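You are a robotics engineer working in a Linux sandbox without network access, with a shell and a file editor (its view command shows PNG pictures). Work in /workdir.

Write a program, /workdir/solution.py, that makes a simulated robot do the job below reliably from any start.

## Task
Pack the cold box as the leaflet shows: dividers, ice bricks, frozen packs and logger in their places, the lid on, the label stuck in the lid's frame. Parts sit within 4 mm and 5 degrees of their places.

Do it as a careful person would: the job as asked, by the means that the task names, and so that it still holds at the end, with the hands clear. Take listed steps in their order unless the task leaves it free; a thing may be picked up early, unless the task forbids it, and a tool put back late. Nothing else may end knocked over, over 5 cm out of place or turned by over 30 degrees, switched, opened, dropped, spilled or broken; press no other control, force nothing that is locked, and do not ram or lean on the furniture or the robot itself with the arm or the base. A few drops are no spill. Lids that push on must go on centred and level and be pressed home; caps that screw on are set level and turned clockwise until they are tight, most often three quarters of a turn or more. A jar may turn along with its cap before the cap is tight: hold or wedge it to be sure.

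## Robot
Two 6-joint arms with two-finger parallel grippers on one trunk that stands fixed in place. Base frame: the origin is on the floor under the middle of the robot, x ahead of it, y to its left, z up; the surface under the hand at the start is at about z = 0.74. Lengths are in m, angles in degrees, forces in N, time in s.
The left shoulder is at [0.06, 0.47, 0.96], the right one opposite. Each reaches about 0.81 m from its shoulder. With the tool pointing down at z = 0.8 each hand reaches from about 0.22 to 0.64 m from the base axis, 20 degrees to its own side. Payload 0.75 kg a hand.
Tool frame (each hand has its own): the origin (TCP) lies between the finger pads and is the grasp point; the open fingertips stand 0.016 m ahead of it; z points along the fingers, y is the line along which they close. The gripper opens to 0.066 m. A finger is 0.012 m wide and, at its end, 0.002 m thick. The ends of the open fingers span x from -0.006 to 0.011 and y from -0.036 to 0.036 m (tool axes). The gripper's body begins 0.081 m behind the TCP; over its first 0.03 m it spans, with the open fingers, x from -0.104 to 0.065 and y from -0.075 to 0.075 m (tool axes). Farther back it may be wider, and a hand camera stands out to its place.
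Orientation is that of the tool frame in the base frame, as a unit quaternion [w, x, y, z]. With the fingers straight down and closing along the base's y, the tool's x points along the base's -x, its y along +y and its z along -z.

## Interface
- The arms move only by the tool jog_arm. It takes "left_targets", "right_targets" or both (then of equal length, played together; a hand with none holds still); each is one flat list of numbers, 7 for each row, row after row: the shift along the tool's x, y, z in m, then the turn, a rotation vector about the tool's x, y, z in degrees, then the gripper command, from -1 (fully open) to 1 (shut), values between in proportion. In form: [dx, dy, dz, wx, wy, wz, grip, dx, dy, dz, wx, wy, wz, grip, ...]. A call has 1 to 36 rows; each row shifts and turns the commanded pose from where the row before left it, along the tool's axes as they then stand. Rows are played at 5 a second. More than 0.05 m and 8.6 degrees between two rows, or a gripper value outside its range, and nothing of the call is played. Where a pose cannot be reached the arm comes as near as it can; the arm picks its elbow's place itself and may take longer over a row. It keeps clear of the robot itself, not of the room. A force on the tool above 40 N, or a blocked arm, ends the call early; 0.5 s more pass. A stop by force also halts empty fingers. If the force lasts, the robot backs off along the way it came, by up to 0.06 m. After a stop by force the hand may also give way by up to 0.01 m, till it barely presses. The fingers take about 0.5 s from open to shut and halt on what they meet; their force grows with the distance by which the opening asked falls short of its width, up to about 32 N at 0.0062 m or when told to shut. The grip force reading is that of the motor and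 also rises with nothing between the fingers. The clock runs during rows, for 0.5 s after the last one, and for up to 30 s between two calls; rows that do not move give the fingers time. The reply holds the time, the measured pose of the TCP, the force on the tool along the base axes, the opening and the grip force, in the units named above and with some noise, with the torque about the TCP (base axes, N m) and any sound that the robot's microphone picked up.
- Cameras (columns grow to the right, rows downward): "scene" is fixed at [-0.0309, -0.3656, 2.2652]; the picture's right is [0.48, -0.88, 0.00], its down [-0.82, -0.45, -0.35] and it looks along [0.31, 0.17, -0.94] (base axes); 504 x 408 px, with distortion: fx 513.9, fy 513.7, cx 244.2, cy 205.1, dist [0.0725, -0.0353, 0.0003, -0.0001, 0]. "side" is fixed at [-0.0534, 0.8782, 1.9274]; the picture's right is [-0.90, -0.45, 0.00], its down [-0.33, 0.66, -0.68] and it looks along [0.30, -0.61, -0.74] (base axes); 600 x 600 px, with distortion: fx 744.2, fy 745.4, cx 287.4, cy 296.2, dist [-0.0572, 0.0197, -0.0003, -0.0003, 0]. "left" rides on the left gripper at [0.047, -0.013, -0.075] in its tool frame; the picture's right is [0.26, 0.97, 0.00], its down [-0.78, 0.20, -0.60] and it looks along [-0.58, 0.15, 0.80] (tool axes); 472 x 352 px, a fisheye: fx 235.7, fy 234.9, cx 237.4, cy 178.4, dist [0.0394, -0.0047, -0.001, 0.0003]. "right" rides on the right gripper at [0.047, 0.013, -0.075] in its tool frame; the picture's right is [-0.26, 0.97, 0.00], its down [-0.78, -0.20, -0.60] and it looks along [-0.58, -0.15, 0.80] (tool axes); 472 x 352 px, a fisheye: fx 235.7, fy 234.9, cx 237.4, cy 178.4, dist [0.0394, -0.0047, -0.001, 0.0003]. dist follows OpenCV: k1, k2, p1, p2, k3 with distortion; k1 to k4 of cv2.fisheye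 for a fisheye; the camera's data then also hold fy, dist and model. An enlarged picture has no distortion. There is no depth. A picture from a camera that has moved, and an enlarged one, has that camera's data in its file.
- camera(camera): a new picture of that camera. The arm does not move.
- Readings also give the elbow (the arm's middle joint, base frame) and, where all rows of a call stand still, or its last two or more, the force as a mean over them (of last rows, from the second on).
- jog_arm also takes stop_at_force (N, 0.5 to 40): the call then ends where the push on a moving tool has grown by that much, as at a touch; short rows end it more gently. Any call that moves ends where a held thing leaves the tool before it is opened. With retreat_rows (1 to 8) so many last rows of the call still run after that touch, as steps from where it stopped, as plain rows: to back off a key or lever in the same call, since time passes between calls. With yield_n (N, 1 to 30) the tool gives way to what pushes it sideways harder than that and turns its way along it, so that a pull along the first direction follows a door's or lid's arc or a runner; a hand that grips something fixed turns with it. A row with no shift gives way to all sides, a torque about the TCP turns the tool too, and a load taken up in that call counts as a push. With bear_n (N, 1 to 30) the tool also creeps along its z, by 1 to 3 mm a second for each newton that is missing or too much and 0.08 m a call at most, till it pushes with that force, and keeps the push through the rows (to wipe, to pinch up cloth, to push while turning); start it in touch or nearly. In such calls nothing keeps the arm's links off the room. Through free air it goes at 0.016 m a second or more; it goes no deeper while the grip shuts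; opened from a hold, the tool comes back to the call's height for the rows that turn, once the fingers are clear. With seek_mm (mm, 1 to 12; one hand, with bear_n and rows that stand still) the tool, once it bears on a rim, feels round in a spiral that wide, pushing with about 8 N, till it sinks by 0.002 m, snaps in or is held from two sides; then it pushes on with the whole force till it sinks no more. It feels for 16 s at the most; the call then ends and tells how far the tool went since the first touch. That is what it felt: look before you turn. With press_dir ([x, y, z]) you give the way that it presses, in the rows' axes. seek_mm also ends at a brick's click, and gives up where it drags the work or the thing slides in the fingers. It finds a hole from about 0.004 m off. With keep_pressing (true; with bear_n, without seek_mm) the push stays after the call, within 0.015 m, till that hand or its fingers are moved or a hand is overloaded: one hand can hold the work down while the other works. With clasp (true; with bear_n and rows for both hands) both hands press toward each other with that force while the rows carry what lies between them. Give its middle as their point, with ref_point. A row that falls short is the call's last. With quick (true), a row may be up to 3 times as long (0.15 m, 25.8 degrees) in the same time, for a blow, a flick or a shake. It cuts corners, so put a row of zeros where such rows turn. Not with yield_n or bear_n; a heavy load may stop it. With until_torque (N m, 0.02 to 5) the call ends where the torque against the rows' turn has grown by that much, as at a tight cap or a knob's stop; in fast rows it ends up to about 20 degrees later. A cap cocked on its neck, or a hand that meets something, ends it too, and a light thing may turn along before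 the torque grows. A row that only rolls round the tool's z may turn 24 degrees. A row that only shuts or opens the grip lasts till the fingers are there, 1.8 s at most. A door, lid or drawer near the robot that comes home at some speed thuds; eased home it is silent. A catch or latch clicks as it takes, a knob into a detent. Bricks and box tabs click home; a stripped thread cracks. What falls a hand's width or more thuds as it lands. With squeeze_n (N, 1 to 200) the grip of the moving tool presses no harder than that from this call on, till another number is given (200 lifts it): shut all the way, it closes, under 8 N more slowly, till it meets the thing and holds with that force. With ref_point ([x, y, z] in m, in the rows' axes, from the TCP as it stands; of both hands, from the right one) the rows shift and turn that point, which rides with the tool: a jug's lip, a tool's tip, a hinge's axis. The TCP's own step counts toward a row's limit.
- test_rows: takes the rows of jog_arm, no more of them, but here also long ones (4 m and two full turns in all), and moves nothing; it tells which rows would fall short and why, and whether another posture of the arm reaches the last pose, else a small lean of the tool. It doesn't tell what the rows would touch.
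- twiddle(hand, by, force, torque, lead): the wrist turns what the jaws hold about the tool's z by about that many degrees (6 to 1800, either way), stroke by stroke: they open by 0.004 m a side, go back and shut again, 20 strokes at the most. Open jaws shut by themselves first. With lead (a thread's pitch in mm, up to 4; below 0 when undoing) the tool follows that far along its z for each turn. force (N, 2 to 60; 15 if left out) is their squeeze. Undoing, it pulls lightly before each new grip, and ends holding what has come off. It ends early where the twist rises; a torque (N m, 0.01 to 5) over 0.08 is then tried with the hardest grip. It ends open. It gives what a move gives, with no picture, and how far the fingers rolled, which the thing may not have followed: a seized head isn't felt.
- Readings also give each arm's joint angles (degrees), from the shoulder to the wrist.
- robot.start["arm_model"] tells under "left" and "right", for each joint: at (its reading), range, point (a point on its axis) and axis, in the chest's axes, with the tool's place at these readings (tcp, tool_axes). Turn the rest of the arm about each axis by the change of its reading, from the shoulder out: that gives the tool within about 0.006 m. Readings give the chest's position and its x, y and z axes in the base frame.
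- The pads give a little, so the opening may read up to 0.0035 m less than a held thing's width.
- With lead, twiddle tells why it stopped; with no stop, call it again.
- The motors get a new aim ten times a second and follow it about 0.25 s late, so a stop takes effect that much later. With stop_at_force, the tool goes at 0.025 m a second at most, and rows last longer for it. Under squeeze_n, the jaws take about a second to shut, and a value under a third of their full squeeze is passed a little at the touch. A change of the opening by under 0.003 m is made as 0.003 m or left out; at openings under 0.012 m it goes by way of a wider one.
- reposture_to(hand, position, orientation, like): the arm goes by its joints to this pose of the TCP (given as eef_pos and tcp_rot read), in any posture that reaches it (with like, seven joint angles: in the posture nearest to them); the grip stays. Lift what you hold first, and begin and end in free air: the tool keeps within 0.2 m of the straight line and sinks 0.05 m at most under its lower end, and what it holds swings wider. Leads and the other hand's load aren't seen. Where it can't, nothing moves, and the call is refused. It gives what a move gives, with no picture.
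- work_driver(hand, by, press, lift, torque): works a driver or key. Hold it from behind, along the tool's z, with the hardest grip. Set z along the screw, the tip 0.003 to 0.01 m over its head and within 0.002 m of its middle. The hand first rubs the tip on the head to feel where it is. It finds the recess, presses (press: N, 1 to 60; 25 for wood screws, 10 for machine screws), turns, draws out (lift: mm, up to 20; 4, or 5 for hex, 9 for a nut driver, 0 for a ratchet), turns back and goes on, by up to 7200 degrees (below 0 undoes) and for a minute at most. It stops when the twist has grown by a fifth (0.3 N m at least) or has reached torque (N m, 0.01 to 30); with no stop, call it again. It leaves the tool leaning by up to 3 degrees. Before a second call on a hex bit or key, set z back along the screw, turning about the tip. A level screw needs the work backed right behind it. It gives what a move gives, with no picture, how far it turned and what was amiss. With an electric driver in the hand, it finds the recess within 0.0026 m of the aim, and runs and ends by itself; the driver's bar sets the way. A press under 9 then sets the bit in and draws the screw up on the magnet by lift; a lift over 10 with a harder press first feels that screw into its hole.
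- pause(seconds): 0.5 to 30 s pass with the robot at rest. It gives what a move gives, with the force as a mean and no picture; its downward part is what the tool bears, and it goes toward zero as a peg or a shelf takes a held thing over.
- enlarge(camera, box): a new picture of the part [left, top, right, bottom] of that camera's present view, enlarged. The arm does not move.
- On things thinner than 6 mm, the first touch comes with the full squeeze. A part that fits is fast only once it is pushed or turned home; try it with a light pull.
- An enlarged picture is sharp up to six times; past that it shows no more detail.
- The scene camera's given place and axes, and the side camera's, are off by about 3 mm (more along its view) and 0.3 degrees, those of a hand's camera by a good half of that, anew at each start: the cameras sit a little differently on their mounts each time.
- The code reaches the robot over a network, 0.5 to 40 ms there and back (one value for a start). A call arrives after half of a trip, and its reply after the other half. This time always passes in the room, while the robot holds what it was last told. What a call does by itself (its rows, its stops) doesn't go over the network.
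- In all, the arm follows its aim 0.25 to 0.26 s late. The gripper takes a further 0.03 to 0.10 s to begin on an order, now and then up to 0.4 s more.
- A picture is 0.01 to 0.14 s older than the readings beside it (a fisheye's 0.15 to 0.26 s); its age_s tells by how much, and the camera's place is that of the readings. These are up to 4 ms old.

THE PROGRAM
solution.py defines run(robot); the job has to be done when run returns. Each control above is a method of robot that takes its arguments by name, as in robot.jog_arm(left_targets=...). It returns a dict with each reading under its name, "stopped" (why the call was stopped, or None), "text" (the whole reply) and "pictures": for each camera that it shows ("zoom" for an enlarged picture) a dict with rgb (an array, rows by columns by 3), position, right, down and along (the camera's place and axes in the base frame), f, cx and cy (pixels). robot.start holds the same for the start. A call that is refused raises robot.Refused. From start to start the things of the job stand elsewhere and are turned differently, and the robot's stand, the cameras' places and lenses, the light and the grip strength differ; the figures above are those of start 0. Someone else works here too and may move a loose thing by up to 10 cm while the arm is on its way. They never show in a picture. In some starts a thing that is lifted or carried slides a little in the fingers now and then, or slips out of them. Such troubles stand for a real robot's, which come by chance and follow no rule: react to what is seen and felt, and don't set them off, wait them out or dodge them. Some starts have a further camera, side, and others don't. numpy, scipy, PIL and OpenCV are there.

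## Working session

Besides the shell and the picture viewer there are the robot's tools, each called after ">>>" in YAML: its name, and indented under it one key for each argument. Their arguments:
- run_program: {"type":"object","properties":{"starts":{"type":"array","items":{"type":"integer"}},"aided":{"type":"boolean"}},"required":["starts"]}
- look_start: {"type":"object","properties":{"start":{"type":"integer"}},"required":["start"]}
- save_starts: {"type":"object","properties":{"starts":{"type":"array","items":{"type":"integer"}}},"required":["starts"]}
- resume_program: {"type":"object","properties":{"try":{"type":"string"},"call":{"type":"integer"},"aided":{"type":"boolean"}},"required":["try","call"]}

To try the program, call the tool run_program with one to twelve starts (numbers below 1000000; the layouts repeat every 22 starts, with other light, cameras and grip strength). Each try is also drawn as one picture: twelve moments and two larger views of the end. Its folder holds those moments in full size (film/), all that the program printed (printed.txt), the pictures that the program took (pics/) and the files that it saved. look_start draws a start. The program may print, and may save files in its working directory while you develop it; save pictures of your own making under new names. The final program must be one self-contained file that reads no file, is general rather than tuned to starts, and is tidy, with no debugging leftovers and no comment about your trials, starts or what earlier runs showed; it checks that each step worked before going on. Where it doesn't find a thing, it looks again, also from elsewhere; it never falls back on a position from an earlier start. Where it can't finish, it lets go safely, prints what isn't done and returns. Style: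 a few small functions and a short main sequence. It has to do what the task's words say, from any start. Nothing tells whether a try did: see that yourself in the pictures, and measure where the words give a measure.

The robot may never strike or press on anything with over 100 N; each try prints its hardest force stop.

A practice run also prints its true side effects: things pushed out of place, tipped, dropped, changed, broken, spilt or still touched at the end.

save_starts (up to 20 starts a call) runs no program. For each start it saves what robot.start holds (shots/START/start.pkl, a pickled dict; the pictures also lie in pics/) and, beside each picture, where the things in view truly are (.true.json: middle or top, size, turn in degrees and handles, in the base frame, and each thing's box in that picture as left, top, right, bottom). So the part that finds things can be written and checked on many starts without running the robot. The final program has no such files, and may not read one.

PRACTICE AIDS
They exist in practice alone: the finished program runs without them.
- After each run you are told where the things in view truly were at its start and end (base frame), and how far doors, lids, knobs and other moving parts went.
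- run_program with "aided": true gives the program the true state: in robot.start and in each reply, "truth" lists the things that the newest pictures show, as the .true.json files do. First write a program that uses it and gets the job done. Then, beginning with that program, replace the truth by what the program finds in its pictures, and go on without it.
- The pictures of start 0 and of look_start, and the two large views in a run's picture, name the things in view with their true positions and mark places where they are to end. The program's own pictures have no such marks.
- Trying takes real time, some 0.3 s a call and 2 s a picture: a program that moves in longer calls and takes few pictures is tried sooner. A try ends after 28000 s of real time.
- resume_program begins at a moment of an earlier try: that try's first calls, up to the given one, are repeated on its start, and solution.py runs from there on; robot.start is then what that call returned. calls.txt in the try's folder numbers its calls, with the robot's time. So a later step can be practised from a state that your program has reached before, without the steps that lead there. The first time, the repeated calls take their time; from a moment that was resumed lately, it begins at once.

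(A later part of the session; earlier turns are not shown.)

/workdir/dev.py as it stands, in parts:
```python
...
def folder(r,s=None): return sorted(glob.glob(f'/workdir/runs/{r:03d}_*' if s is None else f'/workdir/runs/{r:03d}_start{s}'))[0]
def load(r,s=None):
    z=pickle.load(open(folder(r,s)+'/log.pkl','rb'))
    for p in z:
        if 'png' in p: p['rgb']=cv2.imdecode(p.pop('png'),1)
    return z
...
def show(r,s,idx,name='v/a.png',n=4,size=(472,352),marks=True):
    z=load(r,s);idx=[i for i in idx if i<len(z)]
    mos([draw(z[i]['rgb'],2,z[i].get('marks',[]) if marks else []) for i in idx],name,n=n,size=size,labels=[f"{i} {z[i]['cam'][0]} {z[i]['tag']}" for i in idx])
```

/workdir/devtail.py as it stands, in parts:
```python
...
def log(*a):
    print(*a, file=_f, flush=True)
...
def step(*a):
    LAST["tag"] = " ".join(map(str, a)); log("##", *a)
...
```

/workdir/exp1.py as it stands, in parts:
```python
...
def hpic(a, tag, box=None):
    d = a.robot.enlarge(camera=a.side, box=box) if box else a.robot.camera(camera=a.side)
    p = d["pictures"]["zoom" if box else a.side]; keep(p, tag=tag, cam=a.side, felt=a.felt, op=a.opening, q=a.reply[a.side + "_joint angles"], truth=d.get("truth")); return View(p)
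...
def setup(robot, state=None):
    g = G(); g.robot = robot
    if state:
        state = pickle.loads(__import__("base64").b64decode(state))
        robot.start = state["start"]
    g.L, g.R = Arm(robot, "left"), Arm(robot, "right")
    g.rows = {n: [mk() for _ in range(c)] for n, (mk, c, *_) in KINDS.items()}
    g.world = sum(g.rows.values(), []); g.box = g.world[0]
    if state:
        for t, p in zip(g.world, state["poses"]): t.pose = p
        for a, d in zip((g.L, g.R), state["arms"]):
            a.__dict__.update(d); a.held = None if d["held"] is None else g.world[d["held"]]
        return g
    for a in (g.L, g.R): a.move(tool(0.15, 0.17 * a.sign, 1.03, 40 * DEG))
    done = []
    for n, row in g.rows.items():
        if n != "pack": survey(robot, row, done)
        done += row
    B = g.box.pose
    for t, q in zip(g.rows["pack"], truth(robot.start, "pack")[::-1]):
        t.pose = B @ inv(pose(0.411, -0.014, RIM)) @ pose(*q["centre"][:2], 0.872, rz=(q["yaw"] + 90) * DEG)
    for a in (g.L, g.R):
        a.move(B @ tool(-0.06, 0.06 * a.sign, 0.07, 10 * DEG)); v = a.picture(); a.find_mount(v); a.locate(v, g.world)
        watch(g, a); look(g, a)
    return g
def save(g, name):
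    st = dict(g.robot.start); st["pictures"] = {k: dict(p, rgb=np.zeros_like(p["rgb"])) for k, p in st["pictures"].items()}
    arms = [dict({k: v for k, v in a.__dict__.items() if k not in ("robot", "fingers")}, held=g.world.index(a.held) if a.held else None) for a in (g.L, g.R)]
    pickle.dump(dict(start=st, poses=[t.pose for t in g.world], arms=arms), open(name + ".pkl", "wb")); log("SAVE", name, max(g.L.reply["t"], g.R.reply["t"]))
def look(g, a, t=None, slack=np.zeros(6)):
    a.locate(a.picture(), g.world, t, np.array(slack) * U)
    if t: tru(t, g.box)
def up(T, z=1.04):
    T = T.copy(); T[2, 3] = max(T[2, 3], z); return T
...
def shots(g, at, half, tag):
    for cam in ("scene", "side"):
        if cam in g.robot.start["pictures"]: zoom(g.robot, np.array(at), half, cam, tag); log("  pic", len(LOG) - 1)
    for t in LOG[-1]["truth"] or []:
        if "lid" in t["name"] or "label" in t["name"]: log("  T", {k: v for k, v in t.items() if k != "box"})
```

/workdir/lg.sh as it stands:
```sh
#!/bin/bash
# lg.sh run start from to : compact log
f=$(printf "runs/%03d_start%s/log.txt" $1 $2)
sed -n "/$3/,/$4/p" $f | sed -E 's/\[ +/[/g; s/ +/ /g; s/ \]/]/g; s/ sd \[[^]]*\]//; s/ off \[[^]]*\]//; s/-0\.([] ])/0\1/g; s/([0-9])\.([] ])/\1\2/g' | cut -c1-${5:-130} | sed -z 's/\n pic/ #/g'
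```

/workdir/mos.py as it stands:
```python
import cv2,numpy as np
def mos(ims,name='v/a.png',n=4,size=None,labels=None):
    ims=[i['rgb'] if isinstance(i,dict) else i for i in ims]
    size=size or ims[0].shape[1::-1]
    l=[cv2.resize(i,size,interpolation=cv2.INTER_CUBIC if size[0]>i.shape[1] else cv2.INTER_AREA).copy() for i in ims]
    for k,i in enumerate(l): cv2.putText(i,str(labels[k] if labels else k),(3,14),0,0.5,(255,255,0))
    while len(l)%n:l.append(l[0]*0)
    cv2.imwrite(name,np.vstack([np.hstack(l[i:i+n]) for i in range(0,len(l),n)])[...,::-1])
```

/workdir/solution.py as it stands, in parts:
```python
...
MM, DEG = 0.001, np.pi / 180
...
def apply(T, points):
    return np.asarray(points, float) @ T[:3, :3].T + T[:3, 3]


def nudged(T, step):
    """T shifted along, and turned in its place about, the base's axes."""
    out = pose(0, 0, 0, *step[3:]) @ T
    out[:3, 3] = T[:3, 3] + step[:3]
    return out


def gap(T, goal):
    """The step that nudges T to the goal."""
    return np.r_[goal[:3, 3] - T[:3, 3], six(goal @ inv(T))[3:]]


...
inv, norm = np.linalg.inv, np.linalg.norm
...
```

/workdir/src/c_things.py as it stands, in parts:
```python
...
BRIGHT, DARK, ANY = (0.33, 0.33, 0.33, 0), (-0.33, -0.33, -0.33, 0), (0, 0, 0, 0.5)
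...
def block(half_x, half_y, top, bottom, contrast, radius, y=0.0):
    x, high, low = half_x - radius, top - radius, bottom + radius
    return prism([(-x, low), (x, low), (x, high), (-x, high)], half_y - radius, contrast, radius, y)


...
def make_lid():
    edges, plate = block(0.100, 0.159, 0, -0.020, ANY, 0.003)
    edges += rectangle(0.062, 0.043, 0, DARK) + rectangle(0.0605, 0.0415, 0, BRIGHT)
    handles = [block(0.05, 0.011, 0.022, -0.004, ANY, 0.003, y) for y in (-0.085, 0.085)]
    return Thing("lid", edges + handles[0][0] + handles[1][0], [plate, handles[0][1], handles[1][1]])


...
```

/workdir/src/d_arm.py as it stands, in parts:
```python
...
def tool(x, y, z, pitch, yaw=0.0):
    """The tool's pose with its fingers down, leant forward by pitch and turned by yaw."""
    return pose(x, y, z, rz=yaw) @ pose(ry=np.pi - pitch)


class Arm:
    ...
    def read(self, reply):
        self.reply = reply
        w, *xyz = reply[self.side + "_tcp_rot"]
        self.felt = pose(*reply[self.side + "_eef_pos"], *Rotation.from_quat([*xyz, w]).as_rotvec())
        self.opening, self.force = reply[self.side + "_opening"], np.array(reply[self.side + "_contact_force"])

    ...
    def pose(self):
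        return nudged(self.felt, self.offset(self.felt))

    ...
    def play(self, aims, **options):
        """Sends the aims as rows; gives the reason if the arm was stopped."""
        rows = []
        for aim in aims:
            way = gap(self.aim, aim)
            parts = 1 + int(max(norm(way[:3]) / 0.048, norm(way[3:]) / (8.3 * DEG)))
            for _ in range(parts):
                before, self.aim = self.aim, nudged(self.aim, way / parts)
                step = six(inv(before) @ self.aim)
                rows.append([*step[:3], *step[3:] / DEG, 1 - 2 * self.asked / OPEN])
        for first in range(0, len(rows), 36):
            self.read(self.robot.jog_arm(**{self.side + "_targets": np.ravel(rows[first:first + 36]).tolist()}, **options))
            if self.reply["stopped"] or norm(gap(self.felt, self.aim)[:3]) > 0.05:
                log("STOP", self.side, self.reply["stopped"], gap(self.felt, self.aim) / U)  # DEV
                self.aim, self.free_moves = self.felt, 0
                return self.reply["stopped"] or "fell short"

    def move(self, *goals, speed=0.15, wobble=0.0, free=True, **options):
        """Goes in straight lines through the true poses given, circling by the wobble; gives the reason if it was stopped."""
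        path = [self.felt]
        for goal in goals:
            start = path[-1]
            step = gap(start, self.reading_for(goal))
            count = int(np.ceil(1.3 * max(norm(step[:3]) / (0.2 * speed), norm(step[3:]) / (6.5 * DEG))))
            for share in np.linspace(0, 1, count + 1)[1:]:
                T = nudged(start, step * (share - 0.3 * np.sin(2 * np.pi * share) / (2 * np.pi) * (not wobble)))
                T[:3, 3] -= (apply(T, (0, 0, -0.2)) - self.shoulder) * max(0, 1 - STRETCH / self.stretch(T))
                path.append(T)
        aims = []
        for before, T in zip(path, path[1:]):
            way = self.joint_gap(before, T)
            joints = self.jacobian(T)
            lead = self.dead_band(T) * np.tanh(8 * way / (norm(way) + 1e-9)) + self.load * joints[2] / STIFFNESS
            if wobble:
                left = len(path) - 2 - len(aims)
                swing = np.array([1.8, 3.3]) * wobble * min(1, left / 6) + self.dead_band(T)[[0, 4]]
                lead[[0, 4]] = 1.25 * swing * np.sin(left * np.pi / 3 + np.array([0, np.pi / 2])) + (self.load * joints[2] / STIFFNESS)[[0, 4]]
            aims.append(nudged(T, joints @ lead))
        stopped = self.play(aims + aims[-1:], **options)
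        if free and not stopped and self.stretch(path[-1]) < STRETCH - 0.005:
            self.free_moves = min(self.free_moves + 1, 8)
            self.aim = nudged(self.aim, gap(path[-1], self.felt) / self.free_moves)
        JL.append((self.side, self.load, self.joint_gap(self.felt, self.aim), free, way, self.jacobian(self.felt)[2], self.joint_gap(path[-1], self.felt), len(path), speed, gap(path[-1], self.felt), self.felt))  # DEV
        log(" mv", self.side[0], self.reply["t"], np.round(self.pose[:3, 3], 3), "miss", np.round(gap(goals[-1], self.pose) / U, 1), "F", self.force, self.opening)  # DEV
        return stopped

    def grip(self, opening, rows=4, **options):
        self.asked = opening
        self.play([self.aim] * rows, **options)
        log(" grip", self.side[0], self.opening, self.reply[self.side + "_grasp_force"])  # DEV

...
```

>>> run_program:
  starts: [0,9]
  aided: true

```text
start 0: the program ran to its end; ended at 78 s after 83 calls; force stops 0; side effects: none; picture: runs/014_start0/film.png
truly, at the start (base frame, m): card divider middle [0.36, -0.284, 0.799], turned -84.0 degrees; card divider middle [0.364, -0.324, 0.799], turned -84.0 degrees; card divider middle [0.368, -0.364, 0.799], turned -84.0 degrees; card divider middle [0.373, -0.403, 0.799], turned -84.0 degrees; card divider middle [0.377, -0.443, 0.799], turned -84.0 degrees; card divider middle [0.381, -0.483, 0.799], turned -84.0 degrees; ice brick middle [0.571, 0.321, 0.805], turned -86.0 degrees; ice brick middle [0.575, 0.263, 0.805], turned -86.0 degrees; ice brick middle [0.579, 0.205, 0.805], turned -86.0 degrees; frozen portion pack middle [0.345, 0.434, 0.808], turned -69.0 degrees; frozen portion pack middle [0.364, 0.373, 0.808], turned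 -69.0 degrees; frozen portion pack middle [0.383, 0.311, 0.808], turned -69.0 degrees; frozen portion pack middle [0.402, 0.25, 0.808], turned -69.0 degrees; temperature logger middle [0.597, -0.278, 0.782], turned -83.0 degrees; cold box lid middle [0.655, -0.019, 0.765], turned -86.0 degrees; shipping label middle [0.566, -0.388, 0.815], turned -84.0 degrees
truly, at the end (base frame, m): card divider middle [0.36, -0.284, 0.799], turned -84.0 degrees; card divider middle [0.364, -0.324, 0.799], turned -84.0 degrees; card divider middle [0.368, -0.364, 0.799], turned -84.0 degrees; card divider middle [0.373, -0.403, 0.799], turned -84.0 degrees; card divider middle [0.377, -0.443, 0.799], turned -84.0 degrees; card divider middle [0.381, -0.483, 0.799], turned -84.0 degrees; ice brick middle [0.571, 0.321, 0.805], turned -86.0 degrees; ice brick middle [0.575, 0.263, 0.805], turned -86.0 degrees; ice brick middle [0.579, 0.205, 0.805], turned -86.0 degrees; frozen portion pack middle [0.345, 0.434, 0.808], turned -69.0 degrees; frozen portion pack middle [0.364, 0.373, 0.808], turned -69.0 degrees; frozen portion pack middle [0.383, 0.311, 0.808], turned -69.0 degrees; frozen portion pack middle [0.402, 0.25, 0.808], turned -69.0 degrees; temperature logger middle [0.597, -0.278, 0.782], turned -83.0 degrees; cold box lid middle [0.412, -0.015, 0.92], turned -90.0 degrees; shipping label middle [0.566, -0.388, 0.815], turned -84.0 degrees

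start 9: the program ran to its end; ended at 78 s after 83 calls; force stops 0; side effects: none; picture: runs/014_start9/film.png
truly, at the start (base frame, m): card divider middle [0.364, -0.231, 0.799], turned -94.0 degrees; card divider middle [0.361, -0.27, 0.799], turned -94.0 degrees; card divider middle [0.358, -0.31, 0.799], turned -94.0 degrees; card divider middle [0.355, -0.35, 0.799], turned -94.0 degrees; card divider middle [0.353, -0.39, 0.799], turned -94.0 degrees; card divider middle [0.35, -0.43, 0.799], turned -94.0 degrees; ice brick middle [0.608, 0.327, 0.805], turned -105.0 degrees; ice brick middle [0.593, 0.271, 0.805], turned -105.0 degrees; ice brick middle [0.579, 0.214, 0.805], turned -105.0 degrees; frozen portion pack middle [0.354, 0.426, 0.808], turned -80.0 degrees; frozen portion pack middle [0.362, 0.362, 0.808], turned -80.0 degrees; frozen portion pack middle [0.369, 0.299, 0.808], turned -80.0 degrees; frozen portion pack middle [0.376, 0.235, 0.808], turned -80.0 degrees; temperature logger middle [0.544, -0.303, 0.782], turned -92.0 degrees; cold box lid middle [0.651, -0.015, 0.765], turned -90.0 degrees; shipping label middle [0.554, -0.413, 0.815], turned -125.0 degrees
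truly, at the end (base frame, m): card divider middle [0.364, -0.231, 0.799], turned -94.0 degrees; card divider middle [0.361, -0.27, 0.799], turned -94.0 degrees; card divider middle [0.358, -0.31, 0.799], turned -94.0 degrees; card divider middle [0.355, -0.35, 0.799], turned -94.0 degrees; card divider middle [0.353, -0.39, 0.799], turned -94.0 degrees; card divider middle [0.35, -0.43, 0.799], turned -94.0 degrees; ice brick middle [0.608, 0.327, 0.805], turned -105.0 degrees; ice brick middle [0.593, 0.271, 0.805], turned -105.0 degrees; ice brick middle [0.579, 0.214, 0.805], turned -105.0 degrees; frozen portion pack middle [0.354, 0.426, 0.808], turned -80.0 degrees; frozen portion pack middle [0.362, 0.362, 0.808], turned -80.0 degrees; frozen portion pack middle [0.369, 0.299, 0.808], turned -80.0 degrees; frozen portion pack middle [0.376, 0.235, 0.808], turned -80.0 degrees; temperature logger middle [0.544, -0.303, 0.782], turned -92.0 degrees; cold box lid middle [0.703, -0.034, 0.765], turned -88.0 degrees; shipping label middle [0.554, -0.413, 0.815], turned -125.0 degrees
```

```bash
cd /workdir; ./lg.sh 14 0 "## lid" xxx 170; ./lg.sh 14 9 "## lid" "force" 170; python -c "
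from dev import *
z=load(14,0);print(len(z))
show(14,0,range(10,42),n=6,size=(330,260))"
```

```text
## lid
 mv r 35.2 [0.616 -0.105 0.831] miss [-2.3 1.8 -9.4 -0.1 1.3 0.3] F [-16.5 -13.1 1.6] 0.066
 loc r [-1.2 -2.5 -3.2 -0.2 -0.4 0.2] [0.6 -1.1 0.7 0 0 0] li0.89/232 lo1.00/22 # 10
 TRUE [0.655, -0.019, 0.765] -86.0 0 [0.74, 0.79] est-true [0.6 1.1 0.7] rot [0 0 3.7] # 11 # 12
 T {'name': 'cold box lid', 'centre': [0.655, -0.019, 0.765], 'size': [0.318, 0.2, 0.05], 'yaw': -86.0, 'tilt': 0, 'foot_top_z': [0.74, 0.79]}
 T {'name': 'shipping label', 'centre': [0.566, -0.388, 0.815], 'size': [0.076, 0.114, 0.0], 'yaw': -84.0, 'tilt': 0, 'foot_top_z': [0.814, 0.816]}
 mv r 37.4 [0.627 -0.103 0.787] miss [-1.4 4.8 -3.7 0 0.3 0] F [-17.9 -13.4 5.5] 0.0459
 loc r [-1 -0.6 0.6 0 -0.1 0.1] [1.5 0.6 -0.2 0 0 0.3] li0.87/120 # 13
 TRUE [0.657, -0.017, 0.765] -86.0 0 [0.74, 0.79] est-true [0.1 -0.2 0.5] rot [0 0 4] # 14 # 15
 T {'name': 'cold box lid', 'centre': [0.657, -0.017, 0.765], 'size': [0.318, 0.2, 0.05], 'yaw': -86.0, 'tilt': 0, 'foot_top_z': [0.74, 0.79]}
 T {'name': 'shipping label', 'centre': [0.566, -0.388, 0.815], 'size': [0.076, 0.114, 0.0], 'yaw': -84.0, 'tilt': 0, 'foot_top_z': [0.814, 0.816]}
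 grip r 0.0232 32.4
force [-16.1, -11.5, 4.6]
 mv r 43.2 [0.622 -0.104 0.829] miss [-0.5 -0.9 -9.4 -0.3 1.4 -0.1] F [21.5 15.6 -4.8] 0.0232
 loc r [0.2 0.6 -0.6 0.1 0 0] [1.6 4.3 1 0.1 -0.1 -0.4] li0.80/129 lo0.79/11 # 16
 TRUE [0.653, -0.014, 0.804] -86.0 1 [0.777, 0.832] est-true [0.2 1.2 1.4] rot [0 1.4 3.4] # 17 # 18
 T {'name': 'cold box lid', 'centre': [0.653, -0.014, 0.804], 'size': [0.318, 0.2, 0.05], 'yaw': -86.0, 'tilt': 1, 'foot_top_z': [0.777, 0.832]}
 T {'name': 'shipping label', 'centre': [0.566, -0.388, 0.815], 'size': [0.076, 0.114, 0.0], 'yaw': -84.0, 'tilt': 0, 'foot_top_z': [0.814, 0.816]}
 mv r 47.0 [0.613 -0.125 0.978] miss [0.2 -1.3 -10.4 -0.4 1.3 -0.1] F [2.3 0.8 -4.9] 0.0232
 loc r [0 0 0 0 0 0] [0.1 -0.1 0 0.1 0 -0.1] li0.76/123 # 19
 TRUE [0.646, -0.036, 0.956] -87.0 7 [0.916, 0.996] est-true [0.8 1.3 2.4] rot [-0.7 -7.3 3.2] # 20 # 21
 T {'name': 'cold box lid', 'centre': [0.646, -0.036, 0.957], 'size': [0.318, 0.2, 0.05], 'yaw': -87.0, 'tilt': 7, 'foot_top_z': [0.916, 0.997]}
 T {'name': 'shipping label', 'centre': [0.566, -0.388, 0.815], 'size': [0.076, 0.114, 0.0], 'yaw': -84.0, 'tilt': 0, 'foot_top_z': [0.814, 0.816]}
 mv r 51.6 [0.374 -0.103 1.151] miss [-1.5 -0.1 -1.5 -0.2 -0.2 0] F [-6.9 -10.3 -9.4] 0.0232
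 loc r [0 0 0 0 0 0] [-0.1 0 0 0 0 0.1] li0.78/126 # 22
 TRUE [0.408, -0.016, 1.124] -90.0 0 [1.098, 1.15] est-true [1.5 1.8 4.3] rot [-0.2 -0.1 0.1]
 loc l [1.5 0.3 1.2 -0.3 -0.6 -0.1] [-0.8 1.1 -5.6 1.4 0.4 0] bo0.69/628 li0.92/214 di0.71/99 di0.34/46 di0.37/49 di0.43/56 di0.20/25 br1.00/22 lo0.76/31 la0.88/74 # 23
 TRUE [0.408, -0.015, 1.124] -90.0 0 [1.098, 1.15] est-true [0.6 2 -1.3] rot [1.2 0.2 0.1]
 mv r 54.8 [0.374 -0.102 0.967] miss [-0.8 1 0 -0.3 -0.4 0.3] F [1.1 2.5 2.7] 0.0232
 loc r [0.6 1.1 0.3 -0.1 0.3 0.2] [0.1 0 0 0 -0.2 0] li0.80/129 di0.71/10 di0.65/17 di0.67/26 di0.69/36 di0.65/41 la0.70/43 # 25
 TRUE [0.41, -0.014, 0.941] -89.0 1 [0.914, 0.968] est-true [0.2 2.3 3.8] rot [-0.4 -0.3 0.5]
 loc l [1.4 -0.3 1.4 0 -0.1 -0.1] [-0.8 -1.4 -2 0.1 0.5 -0.1] bo0.81/78 li0.84/392 br1.00/22 lo0.76/13 la0.93/27 # 26
 TRUE [0.409, -0.014, 0.94] -89.0 1 [0.913, 0.967] est-true [0.4 0.9 2.9] rot [-0.3 0.2 0.4]
in hand [3.286 -0.97 0.825 -0.175 0.136 -0.407]
 mv r 56.4 [0.376 -0.102 0.972] miss [-0.1 -0.4 -2 -0.6 0.2 0] F [1.9 3.8 -6.3] 0.0232
 mv r 57.5 [0.376 -0.102 0.96] miss [0.5 -0.2 0.4 0.1 -0.3 -0.1] F [1.1 1.1 3.5] 0.0232
 loc r [0.3 1.3 0 -0.1 0.1 -0.1] [0.8 1.3 2 -0.1 -0.5 -0.1] li0.79/126 di0.77/10 di0.76/19 di0.55/21 di0.66/33 di0.68/42 la1.00/59 # 27
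 TRUE [0.412, -0.015, 0.935] -90.0 1 [0.908, 0.962] est-true [0.9 2.6 3.5] rot [-0.1 -0.9 -0.4]
 loc l [0.8 0.4 0.5 0 -0.2 -0.2] [-1.3 -1.2 -1.7 0.2 0.3 0] bo0.65/34 li0.87/398 di0.30/36 br1.00/22 lo0.82/14 la0.95/39 # 28
 TRUE [0.412, -0.015, 0.935] -90.0 1 [0.908, 0.961] est-true [-0.3 1.4 1.8] rot [0.1 -0.6 -0.4] # 29 # 30
 T {'name': 'cold box lid', 'centre': [0.412, -0.015, 0.935], 'size': [0.318, 0.2, 0.05], 'yaw': -90.0, 'tilt': 1, 'foot_top_z': [0.908, 0.961]}
 T {'name': 'shipping label', 'centre': [0.566, -0.388, 0.815], 'size': [0.076, 0.114, 0.0], 'yaw': -84.0, 'tilt': 0, 'foot_top_z': [0.814, 0.816]}
 mv r 64.9 [0.377 -0.101 0.946] miss [0.5 1 4 0.1 -0.7 0.1] F [-2 -0.8 7.3] 0.0232
 loc r [0.4 1 -0.3 -0.1 0 -0.1] [1.2 1.2 1.2 -0.1 1 0] li0.85/137 di0.74/14 di0.68/21 di0.67/28 di0.70/40 di0.64/41 la0.92/48 # 31
 TRUE [0.413, -0.014, 0.92] -90.0 0 [0.895, 0.945] est-true [0.2 2.6 3.5] rot [0 0.2 0]
 loc l [0.4 -0.3 0.5 -0.2 0.1 0] [-1.1 -0.5 -0.1 -0.1 0.7 0.1] bo0.97/28 li0.82/366 di0.48/63 di0.19/24 di0.29/34 br0.91/21 lo0.83/24 la0.88/51 # 32
 TRUE [0.413, -0.014, 0.92] -90.0 0 [0.895, 0.945] est-true [-0.9 2.1 3.4] rot [-0.1 0.9 0.1] # 33 # 34
 T {'name': 'cold box lid', 'centre': [0.413, -0.014, 0.92], 'size': [0.318, 0.2, 0.05], 'yaw': -90.0, 'tilt': 0, 'foot_top_z': [0.895, 0.945]}
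 T {'name': 'shipping label', 'centre': [0.566, -0.388, 0.815], 'size': [0.076, 0.114, 0.0], 'yaw': -84.0, 'tilt': 0, 'foot_top_z': [0.814, 0.816]}
 grip r 0.0459 0.1
 mv r 68.3 [0.377 -0.099 0.999] miss [0.4 -0.6 -1.3 0 0 -0.3] F [0.7 -0.4 -5.6] 0.0462
 loc r [1.6 1.7 -0.5 -0.3 0.3 -0.2] [-0.1 -1.3 0.2 -0.2 -0.7 -0.3] li0.85/194 di0.64/14 di0.69/24 di0.54/26 di0.69/42 di0.71/53 di0.76/65 lo1.00/23 la0.69/79 # 35
 TRUE [0.413, -0.017, 0.92] -90.0 0 [0.895, 0.945] est-true [-1 3.9 3.7] rot [-0.3 0.2 -0.1]
 loc l [0.3 0.4 -0.8 -0.2 -0.1 -0.1] [0.3 0.3 -0.8 0 0.7 -0.2] bo1.00/30 li0.78/343 di0.63/82 di0.18/23 di0.38/35 br0.91/21 lo0.86/25 la0.86/50 # 36
 TRUE [0.413, -0.017, 0.92] -90.0 0 [0.895, 0.945] est-true [-0.7 4.1 2.9] rot [-0.3 0.9 -0.3] # 37 # 38
 T {'name': 'cold box lid', 'centre': [0.413, -0.017, 0.92], 'size': [0.318, 0.2, 0.05], 'yaw': -90.0, 'tilt': 0, 'foot_top_z': [0.895, 0.945]}
 T {'name': 'shipping label', 'centre': [0.566, -0.388, 0.815], 'size': [0.076, 0.114, 0.0], 'yaw': -84.0, 'tilt': 0, 'foot_top_z': [0.814, 0.816]}
SAVE s1 68.3
 mv r 70.9 [0.403 -0.015 0.952] miss [-0.9 2 1.9 0 -0.4 0.3] F [1.8 1.9 3.1] 0.0
 mv r 71.8 [0.404 -0.016 0.944] miss [-0.3 1.7 3.7 0 -0.3 0.3] F [0.5 1.7 5.5] 0.0 # 39 # 40
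 T {'name': 'cold box lid', 'centre': [0.413, -0.017, 0.92], 'size': [0.318, 0.2, 0.05], 'yaw': -90.0, 'tilt': 0, 'foot_top_z': [0.895, 0.945]}
 T {'name': 'shipping label', 'centre': [0.566, -0.388, 0.815], 'size': [0.076, 0.114, 0.0], 'yaw': -84.0, 'tilt': 0, 'foot_top_z': [0.814, 0.816]}
out the tool's z of: [110.0, -240.0]
chest position: [-0.0001, -0.0001, 0.9599]
chest axes: [[1.0, 0.0, 0.0001], [0.0, 1.0, 0.0], [-0.0001, 0.0, 1.0]]
 mv r 72.9 [0.405 -0.015 0.942] miss [0.5 2.6 12.3 0.6 -0.8 0.3] F [2.5 5.1 14.1] 0.0 # 41 # 42
 T {'name': 'cold box lid', 'centre': [0.413, -0.016, 0.919], 'size': [0.318, 0.2, 0.05], 'yaw': -90.0, 'tilt': 0, 'foot_top_z': [0.894, 0.944]}
 T {'name': 'shipping label', 'centre': [0.566, -0.388, 0.815], 'size': [0.076, 0.114, 0.0], 'yaw': -84.0, 'tilt': 0, 'foot_top_z': [0.814, 0.816]}
 tool's z of: [110.0, -240.0]
chest position: [-0.0002, -0.0002, 0.9599]
chest axes: [[1.0, 0.0, 0.0003], [0.0, 1.0, 0.0001], [-0.0003, -0.0001, 1.0]]
 mv r 73.9 [0.405 -0.013 0.942] miss [0.7 4.2 22.3 1.6 -1.6 0.6] F [-0.9 1.2 19.3] 0.0 # 43 # 44
 T {'name': 'cold box lid', 'centre': [0.413, -0.015, 0.919], 'size': [0.318, 0.2, 0.05], 'yaw': -90.0, 'tilt': 0, 'foot_top_z': [0.894, 0.945]}
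 T {'name': 'shipping label', 'centre': [0.566, -0.388, 0.815], 'size': [0.076, 0.114, 0.0], 'yaw': -84.0, 'tilt': 0, 'foot_top_z': [0.814, 0.816]}
 tool's z of: [110.0, -240.0]
chest position: [-0.0003, -0.0002, 0.9599]
chest axes: [[1.0, 0.0, 0.0004], [0.0, 1.0, 0.0001], [-0.0004, -0.0001, 1.0]]
 mv r 75.2 [0.406 -0.01 0.942] miss [1.5 7.2 32.5 2.2 -2.5 0.5] F [-2.4 0.2 28.8] 0.0 # 45 # 46
 T {'name': 'cold box lid', 'centre': [0.413, -0.013, 0.919], 'size': [0.318, 0.2, 0.05], 'yaw': -90.0, 'tilt': 0, 'foot_top_z': [0.894, 0.945]}
 T {'name': 'shipping label', 'centre': [0.566, -0.388, 0.815], 'size': [0.076, 0.114, 0.0], 'yaw': -84.0, 'tilt': 0, 'foot_top_z': [0.814, 0.816]}
 tool's z of: [110.0, -240.0]
chest position: [-0.0004, -0.0003, 0.9599]
chest axes: [[1.0, 0.0, 0.0005], [0.0, 1.0, 0.0002], [-0.0005, -0.0002, 1.0]]
STOP right None [-2.454 -11.498 -52.104 -3.87 3.749 -0.767]
 mv r 76.4 [0.407 -0.008 0.942] miss [2.5 9.4 41.8 3.2 -3.1 0.4] F [-5.2 -1.7 29.8] 0.0 # 47 # 48
 T {'name': 'cold box lid', 'centre': [0.414, -0.013, 0.919], 'size': [0.318, 0.2, 0.05], 'yaw': -90.0, 'tilt': 0, 'foot_top_z': [0.894, 0.945]}
 T {'name': 'shipping label', 'centre': [0.566, -0.388, 0.815], 'size': [0.076, 0.114, 0.0], 'yaw': -84.0, 'tilt': 0, 'foot_top_z': [0.814, 0.816]}
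 tool's z of: [100.0, -240.0]
chest position: [-0.0005, -0.0002, 0.9599]
chest axes: [[1.0, 0.0, 0.0006], [0.0, 1.0, 0.0002], [-0.0006, -0.0002, 1.0]]
STOP right None [0.366 6.994 49.606 3.852 -3.596 0.987]
 mv r 77.9 [0.406 -0.015 0.954] miss [-0.7 -6.8 -45.8 -3.6 3.4 -0.8] F [-9.3 -14 -3.6] 0.0 # 49 # 50
 T {'name': 'cold box lid', 'centre': [0.412, -0.015, 0.92], 'size': [0.318, 0.2, 0.05], 'yaw': -90.0, 'tilt': 0, 'foot_top_z': [0.895, 0.945]}
 T {'name': 'shipping label', 'centre': [0.566, -0.388, 0.815], 'size': [0.076, 0.114, 0.0], 'yaw': -84.0, 'tilt': 0, 'foot_top_z': [0.814, 0.816]}
SAVE s2 77.9
## lid
 mv r 35.8 [0.616 -0.091 0.832] miss [-2 2.3 -8.3 -0.4 0.9 0.4] F [-18 -13.8 1.3] 0.066
 loc r [0.1 2.9 -2.9 0.1 0.4 0] [-0.5 -0.8 0.1 0 0 -0.1] li0.46/105 # 10
 TRUE [0.704, -0.023, 0.765] -90.0 0 [0.74, 0.79] est-true [-53.6 9 0.1] rot [0 0 -0.1] # 11 # 12
 T {'name': 'cold box lid', 'centre': [0.704, -0.023, 0.765], 'size': [0.318, 0.2, 0.05], 'yaw': -90.0, 'tilt': 0, 'foot_top_z': [0.74, 0.79]}
 T {'name': 'shipping label', 'centre': [0.554, -0.413, 0.815], 'size': [0.076, 0.114, 0.0], 'yaw': -125.0, 'tilt': 0, 'foot_top_z': [0.814, 0.816]}
 mv r 38.0 [0.626 -0.092 0.787] miss [-1.6 2.4 -3.1 0.1 0.6 -0.2] F [-17.8 -12.6 5.9] 0.0459
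 loc r [-1 0.2 0.3 -0.1 0 -0.1] [1.1 -0.3 -0.1 0 0 0.7] li0.42/58 # 13
 TRUE [0.705, -0.022, 0.765] -90.0 0 [0.74, 0.79] est-true [-53.5 7.7 -0.1] rot [0 0 0.6] # 14 # 15
 T {'name': 'cold box lid', 'centre': [0.705, -0.022, 0.765], 'size': [0.318, 0.2, 0.05], 'yaw': -90.0, 'tilt': 0, 'foot_top_z': [0.74, 0.79]}
 T {'name': 'shipping label', 'centre': [0.554, -0.413, 0.815], 'size': [0.076, 0.114, 0.0], 'yaw': -125.0, 'tilt': 0, 'foot_top_z': [0.814, 0.816]}
 grip r 0.0 24.0
force [-0.7, 0.0, 4.3]
51
```

View /workdir/v/a.png

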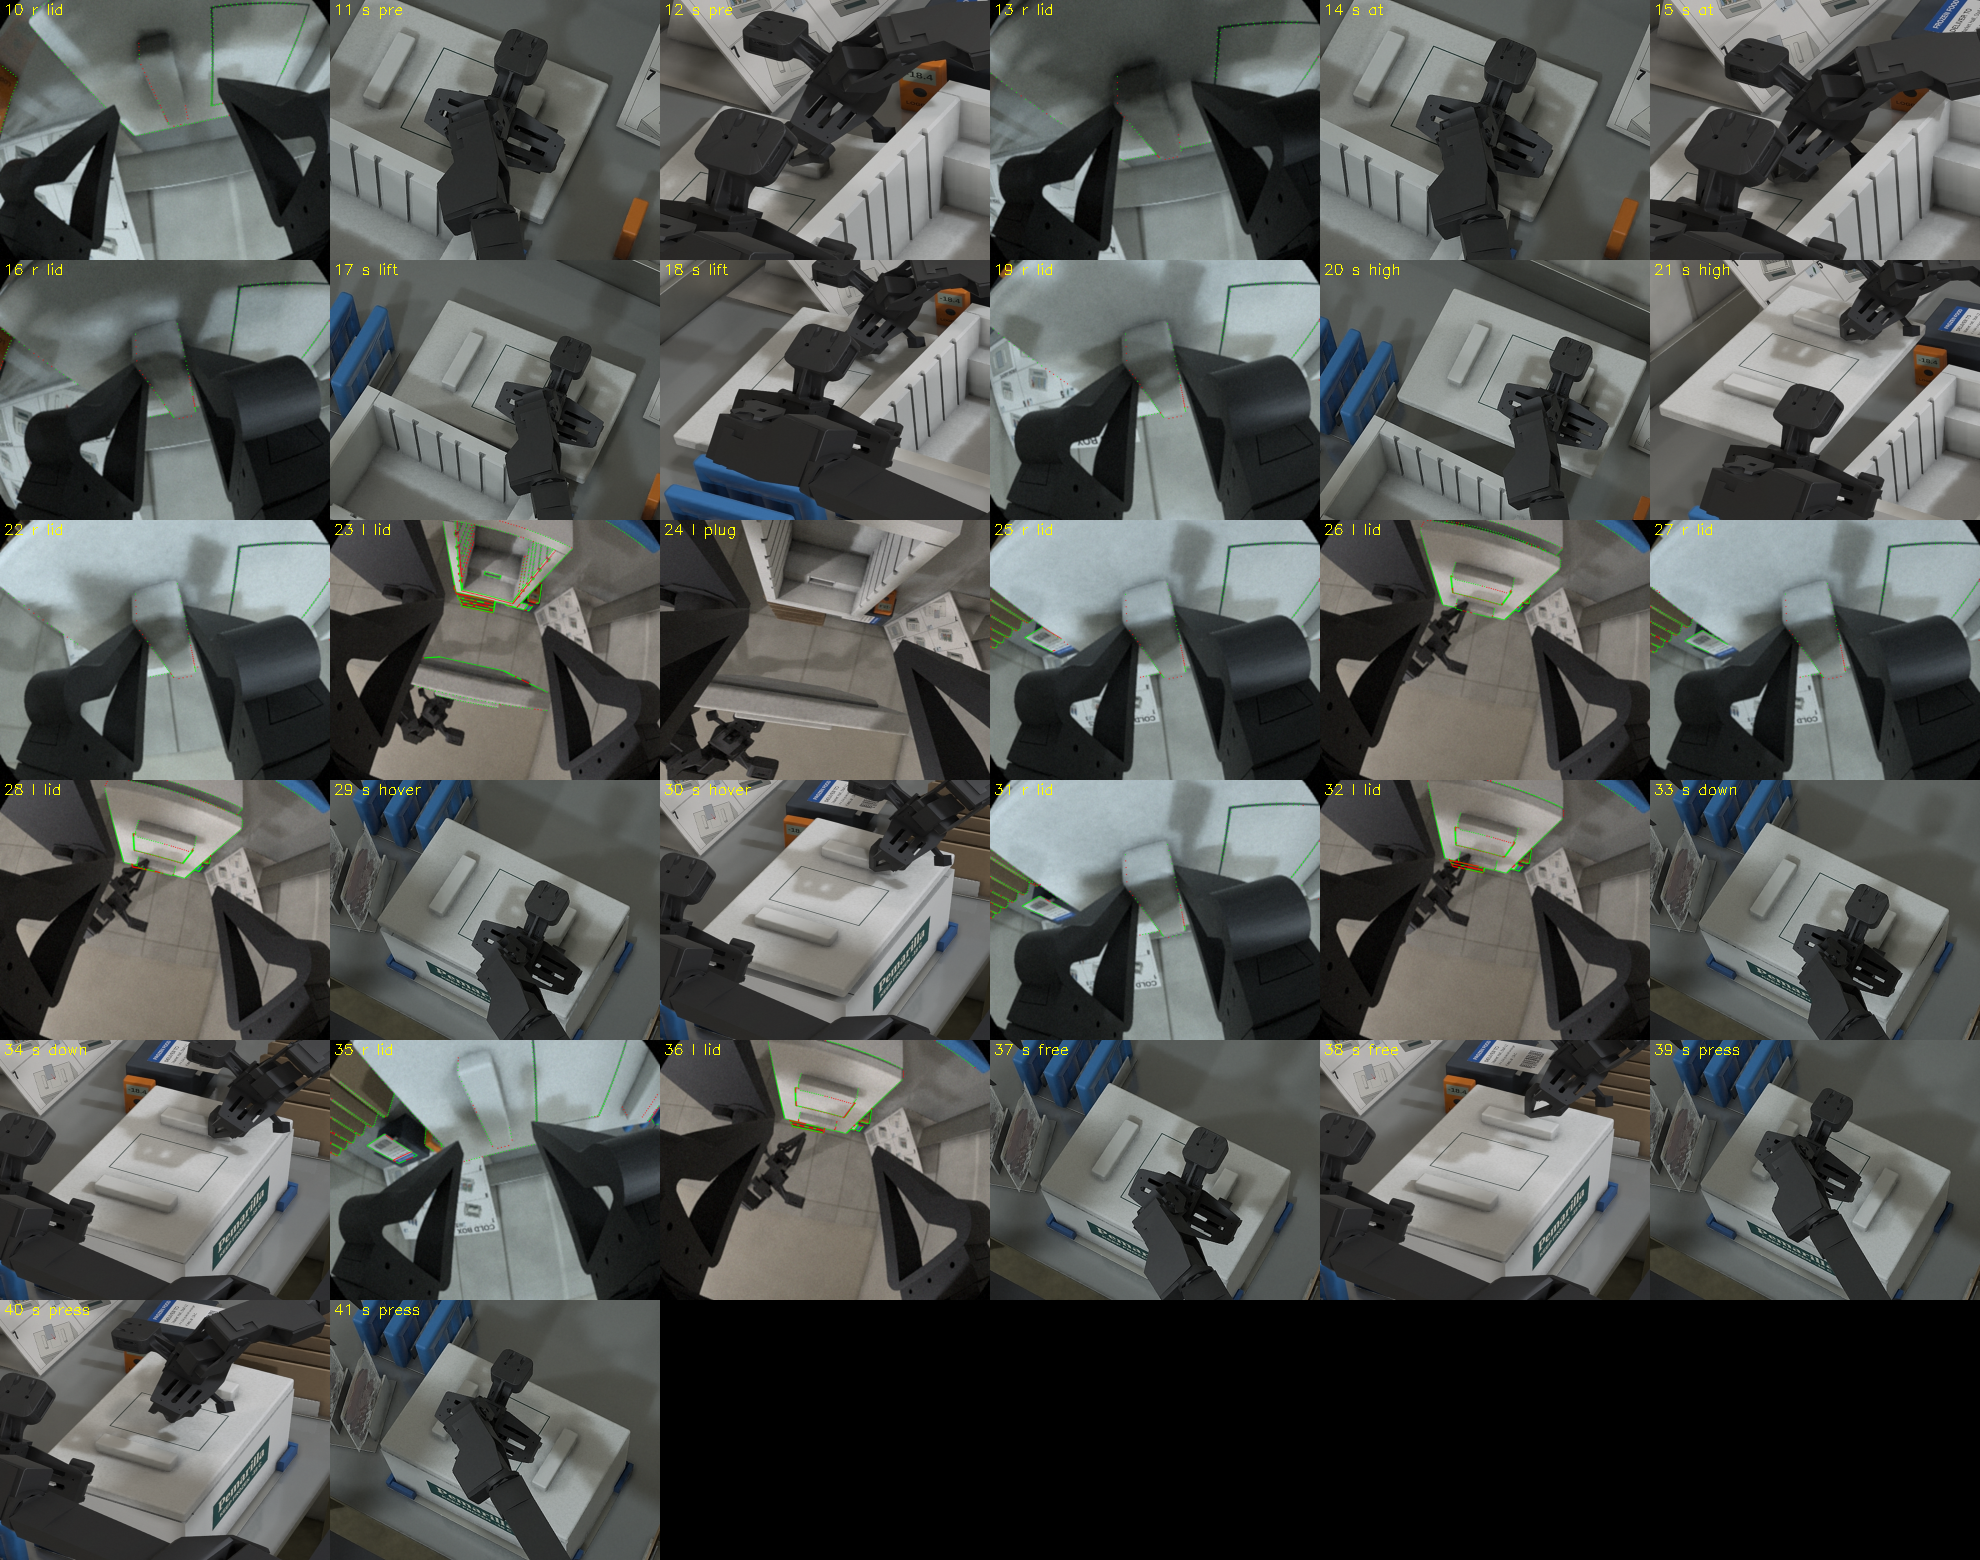

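```bash
cd /workdir && python - <<'E'
s=open('src/d_arm.py').read()
s=s.replace('''if self.reply["stopped"] or norm(gap(self.felt, self.aim)[:3]) > 0.05:''','''if self.reply["stopped"]:''').replace('''return self.reply["stopped"] or "fell short"''','''return self.reply["stopped"]''')
s=s.replace('''            self.free_moves = min(self.free_moves + 1, 8)
            self.aim = nudged(self.aim, gap(path[-1], self.felt) / self.free_moves)
''','''            miss = gap(path[-1], self.felt)
            self.free_moves = min(self.free_moves + 1, 8) if norm(miss[:3]) < 0.02 else 0
            self.aim = nudged(self.aim, miss / max(self.free_moves, 1))
''')
open('src/d_arm.py','w').write(s)
s=open('src/c_things.py').read()
s=s.replace("block(0.100, 0.159, 0, -0.020, ANY, 0.003)","block(0.100, 0.159, 0, -0.018, ANY, 0.003)")
open('src/c_things.py','w').write(s)
E
cat > mk.sh <<'E'
#!/bin/sh
# mk.sh EXP [state.pkl]
cd /workdir && cat src/*.py devtail.py exp1.py exps/$1.py > solution.py
if [ -n "$2" ]; then python - "$2" >> solution.py <<'P'
import sys,base64,pickle,numpy as np
d=pickle.load(open(sys.argv[1],'rb'))
import zlib
print("STATE =",repr(base64.b64encode(zlib.compress(pickle.dumps(d)))))
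P
else echo "STATE = None" >> solution.py; fi
python -m py_compile solution.py
E
sed -i 's/pickle.loads(__import__("base64").b64decode(state))/pickle.loads(__import__("zlib").decompress(__import__("base64").b64decode(state)))/' exp1.py
grep -n " 68.3 s" runs/014_start0/calls.txt; grep -B2 " 68.3 s" runs/014_start0/calls.txt | head -3;  grep -A2 " 68.3 s" runs/014_start0/calls.txt | tail -3
python -c "
from dev import *
J=pickle.load(open(folder(14,0)+'/jl.pkl','rb'))
for j in J[5:12]:
    print(j[0][0],norm(apply(j[10],(0,0,-.2))-(0.06,-.47,.96)).round(3),'way',(j[4]/DEG).round(2),'lead',(j[2]/DEG).round(2),'miss',(j[6]/DEG).round(2),j[9]/U)
z=load(14,0);mos([z[i] for i in (15,18,30,40)],n=2,size=(700,700))
"
cat > exps/lab1.py <<'E'
def main(robot):
    g = setup(robot, STATE); L, R, B = g.L, g.R, g.box.pose
    lab = g.rows["label"][0]; lid = g.rows["lid"][0]; step("label")
    def flat(x, z, phi): return tool(x, 0, z, (90 - phi) * DEG) @ pose(rz=-np.pi / 2) @ pose(x=-0.0036, z=-0.016)
    R.asked = 0.02
    R.move(up(lab.pose @ flat(-0.08, 0.05, 45), 1.03), lab.pose @ flat(-0.08, 0.05, 45)); look(g, R, lab, [2, 2, 1, 0.1, 0.1, 1]); log(R.reply["right_joint angles"]); shots(g, lab.pose[:3, 3] - (0.08, 0, 0), 0.15, "pre")
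    R.move(lab.pose @ flat(-0.07, 0.012, 35), speed=0.05); look(g, R, lab, [2, 2, 1, 0.1, 0.1, 1]); shots(g, lab.pose[:3, 3] - (0.08, 0, 0), 0.15, "pre2")
    R.move(lab.pose @ flat(-0.065, 0.0, 35), lab.pose @ flat(-0.043, 0.0, 35), speed=0.03); look(g, R, lab, [2, 2, 1, 0.1, 0.1, 1]); shots(g, lab.pose[:3, 3] - (0.06, 0, 0), 0.1, "at")
    R.grip(0); hpic(R, "grip"); shots(g, lab.pose[:3, 3] - (0.06, 0, 0), 0.1, "grip")
    for x, z, phi in ((-0.043, 0.01, 30), (-0.04, 0.03, 20), (-0.035, 0.06, 10), (-0.03, 0.12, 10), (-0.03, 0.18, 10)):
        R.move(lab.pose @ flat(x, z, phi), speed=0.03, free=False); log(R.reply["text"][:200]); hpic(R, "lift"); shots(g, lab.pose[:3, 3] + (-0.03, 0, z * 0.7), 0.12, "lift")
    save(g, "s3")
E
./mk.sh lab1 runs/014_start0/s1.pkl
```

```text
60:60 68.3 s jog_arm
58 65.5 s enlarge
59 67.0 s jog_arm
60 68.3 s jog_arm
60 68.3 s jog_arm
61 68.4 s camera
62 68.6 s camera
r 0.424 way [-1.92  1.24 -1.06  1.42  3.03 -4.58] lead [ 0.24  0.4  -1.11 -0.65 -0.08  0.15] miss [-0.49  0.07  0.81  0.91  0.25 -0.45] [-1.26 -1.4  -2.53  0.78  0.78 -0.19]
r 0.583 way [-0.26  2.01 -1.04 -0.13 -0.98  0.15] lead [-0.16 -0.3   0.57 -1.07 -0.84  0.86] miss [ 0.03  1.26 -1.12  1.18  0.76 -0.87] [-2.27  1.91 -9.34 -0.08  1.3   0.3 ]
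r 0.593 way [-0.08  0.92 -0.92 -0.07 -0.1   0.04] lead [-0.42 -0.38  1.51 -0.37 -1.06  0.18] miss [ 0.38  1.34 -2.09  0.35  1.04 -0.12] [-1.38  4.9  -3.65  0.02  0.34  0.09]
r 0.593 way [ 0.02 -0.4   0.02  0.07  0.37 -0.12] lead [ 0.25 -2.6   2.47 -0.85 -1.4   0.57] miss [-0.21  1.76 -2.17  1.1   1.53 -0.88] [-0.35 -0.66 -9.4  -0.26  1.4  -0.05]
r 0.578 way [ 0.04 -0.7  -0.05 -0.25  0.35 -0.12] lead [ 0.28 -1.7   0.2  -0.77 -0.33  0.16] miss [-0.23  0.92 -0.24  0.7   0.47 -0.37] [  0.28  -1.17 -10.43  -0.36   1.28  -0.11]
r 0.557 way [ 0.    0.86 -4.16  0.09  2.98 -1.43] lead [-0.22  0.79 -1.16  0.26  0.44 -0.52] miss [ 0.25 -0.31  0.82 -0.27 -0.34  0.32] [-1.5  -0.1  -1.6  -0.17 -0.14  0.02]
r 0.461 way [-0.02  0.87  2.03 -0.75 -2.53  1.65] lead [-0.31  0.53  0.4   0.42 -0.16  0.02] miss [ 0.34  0.06  0.07 -0.63  0.01  0.27] [-0.88  0.97 -0.14 -0.31 -0.43  0.3 ]
```

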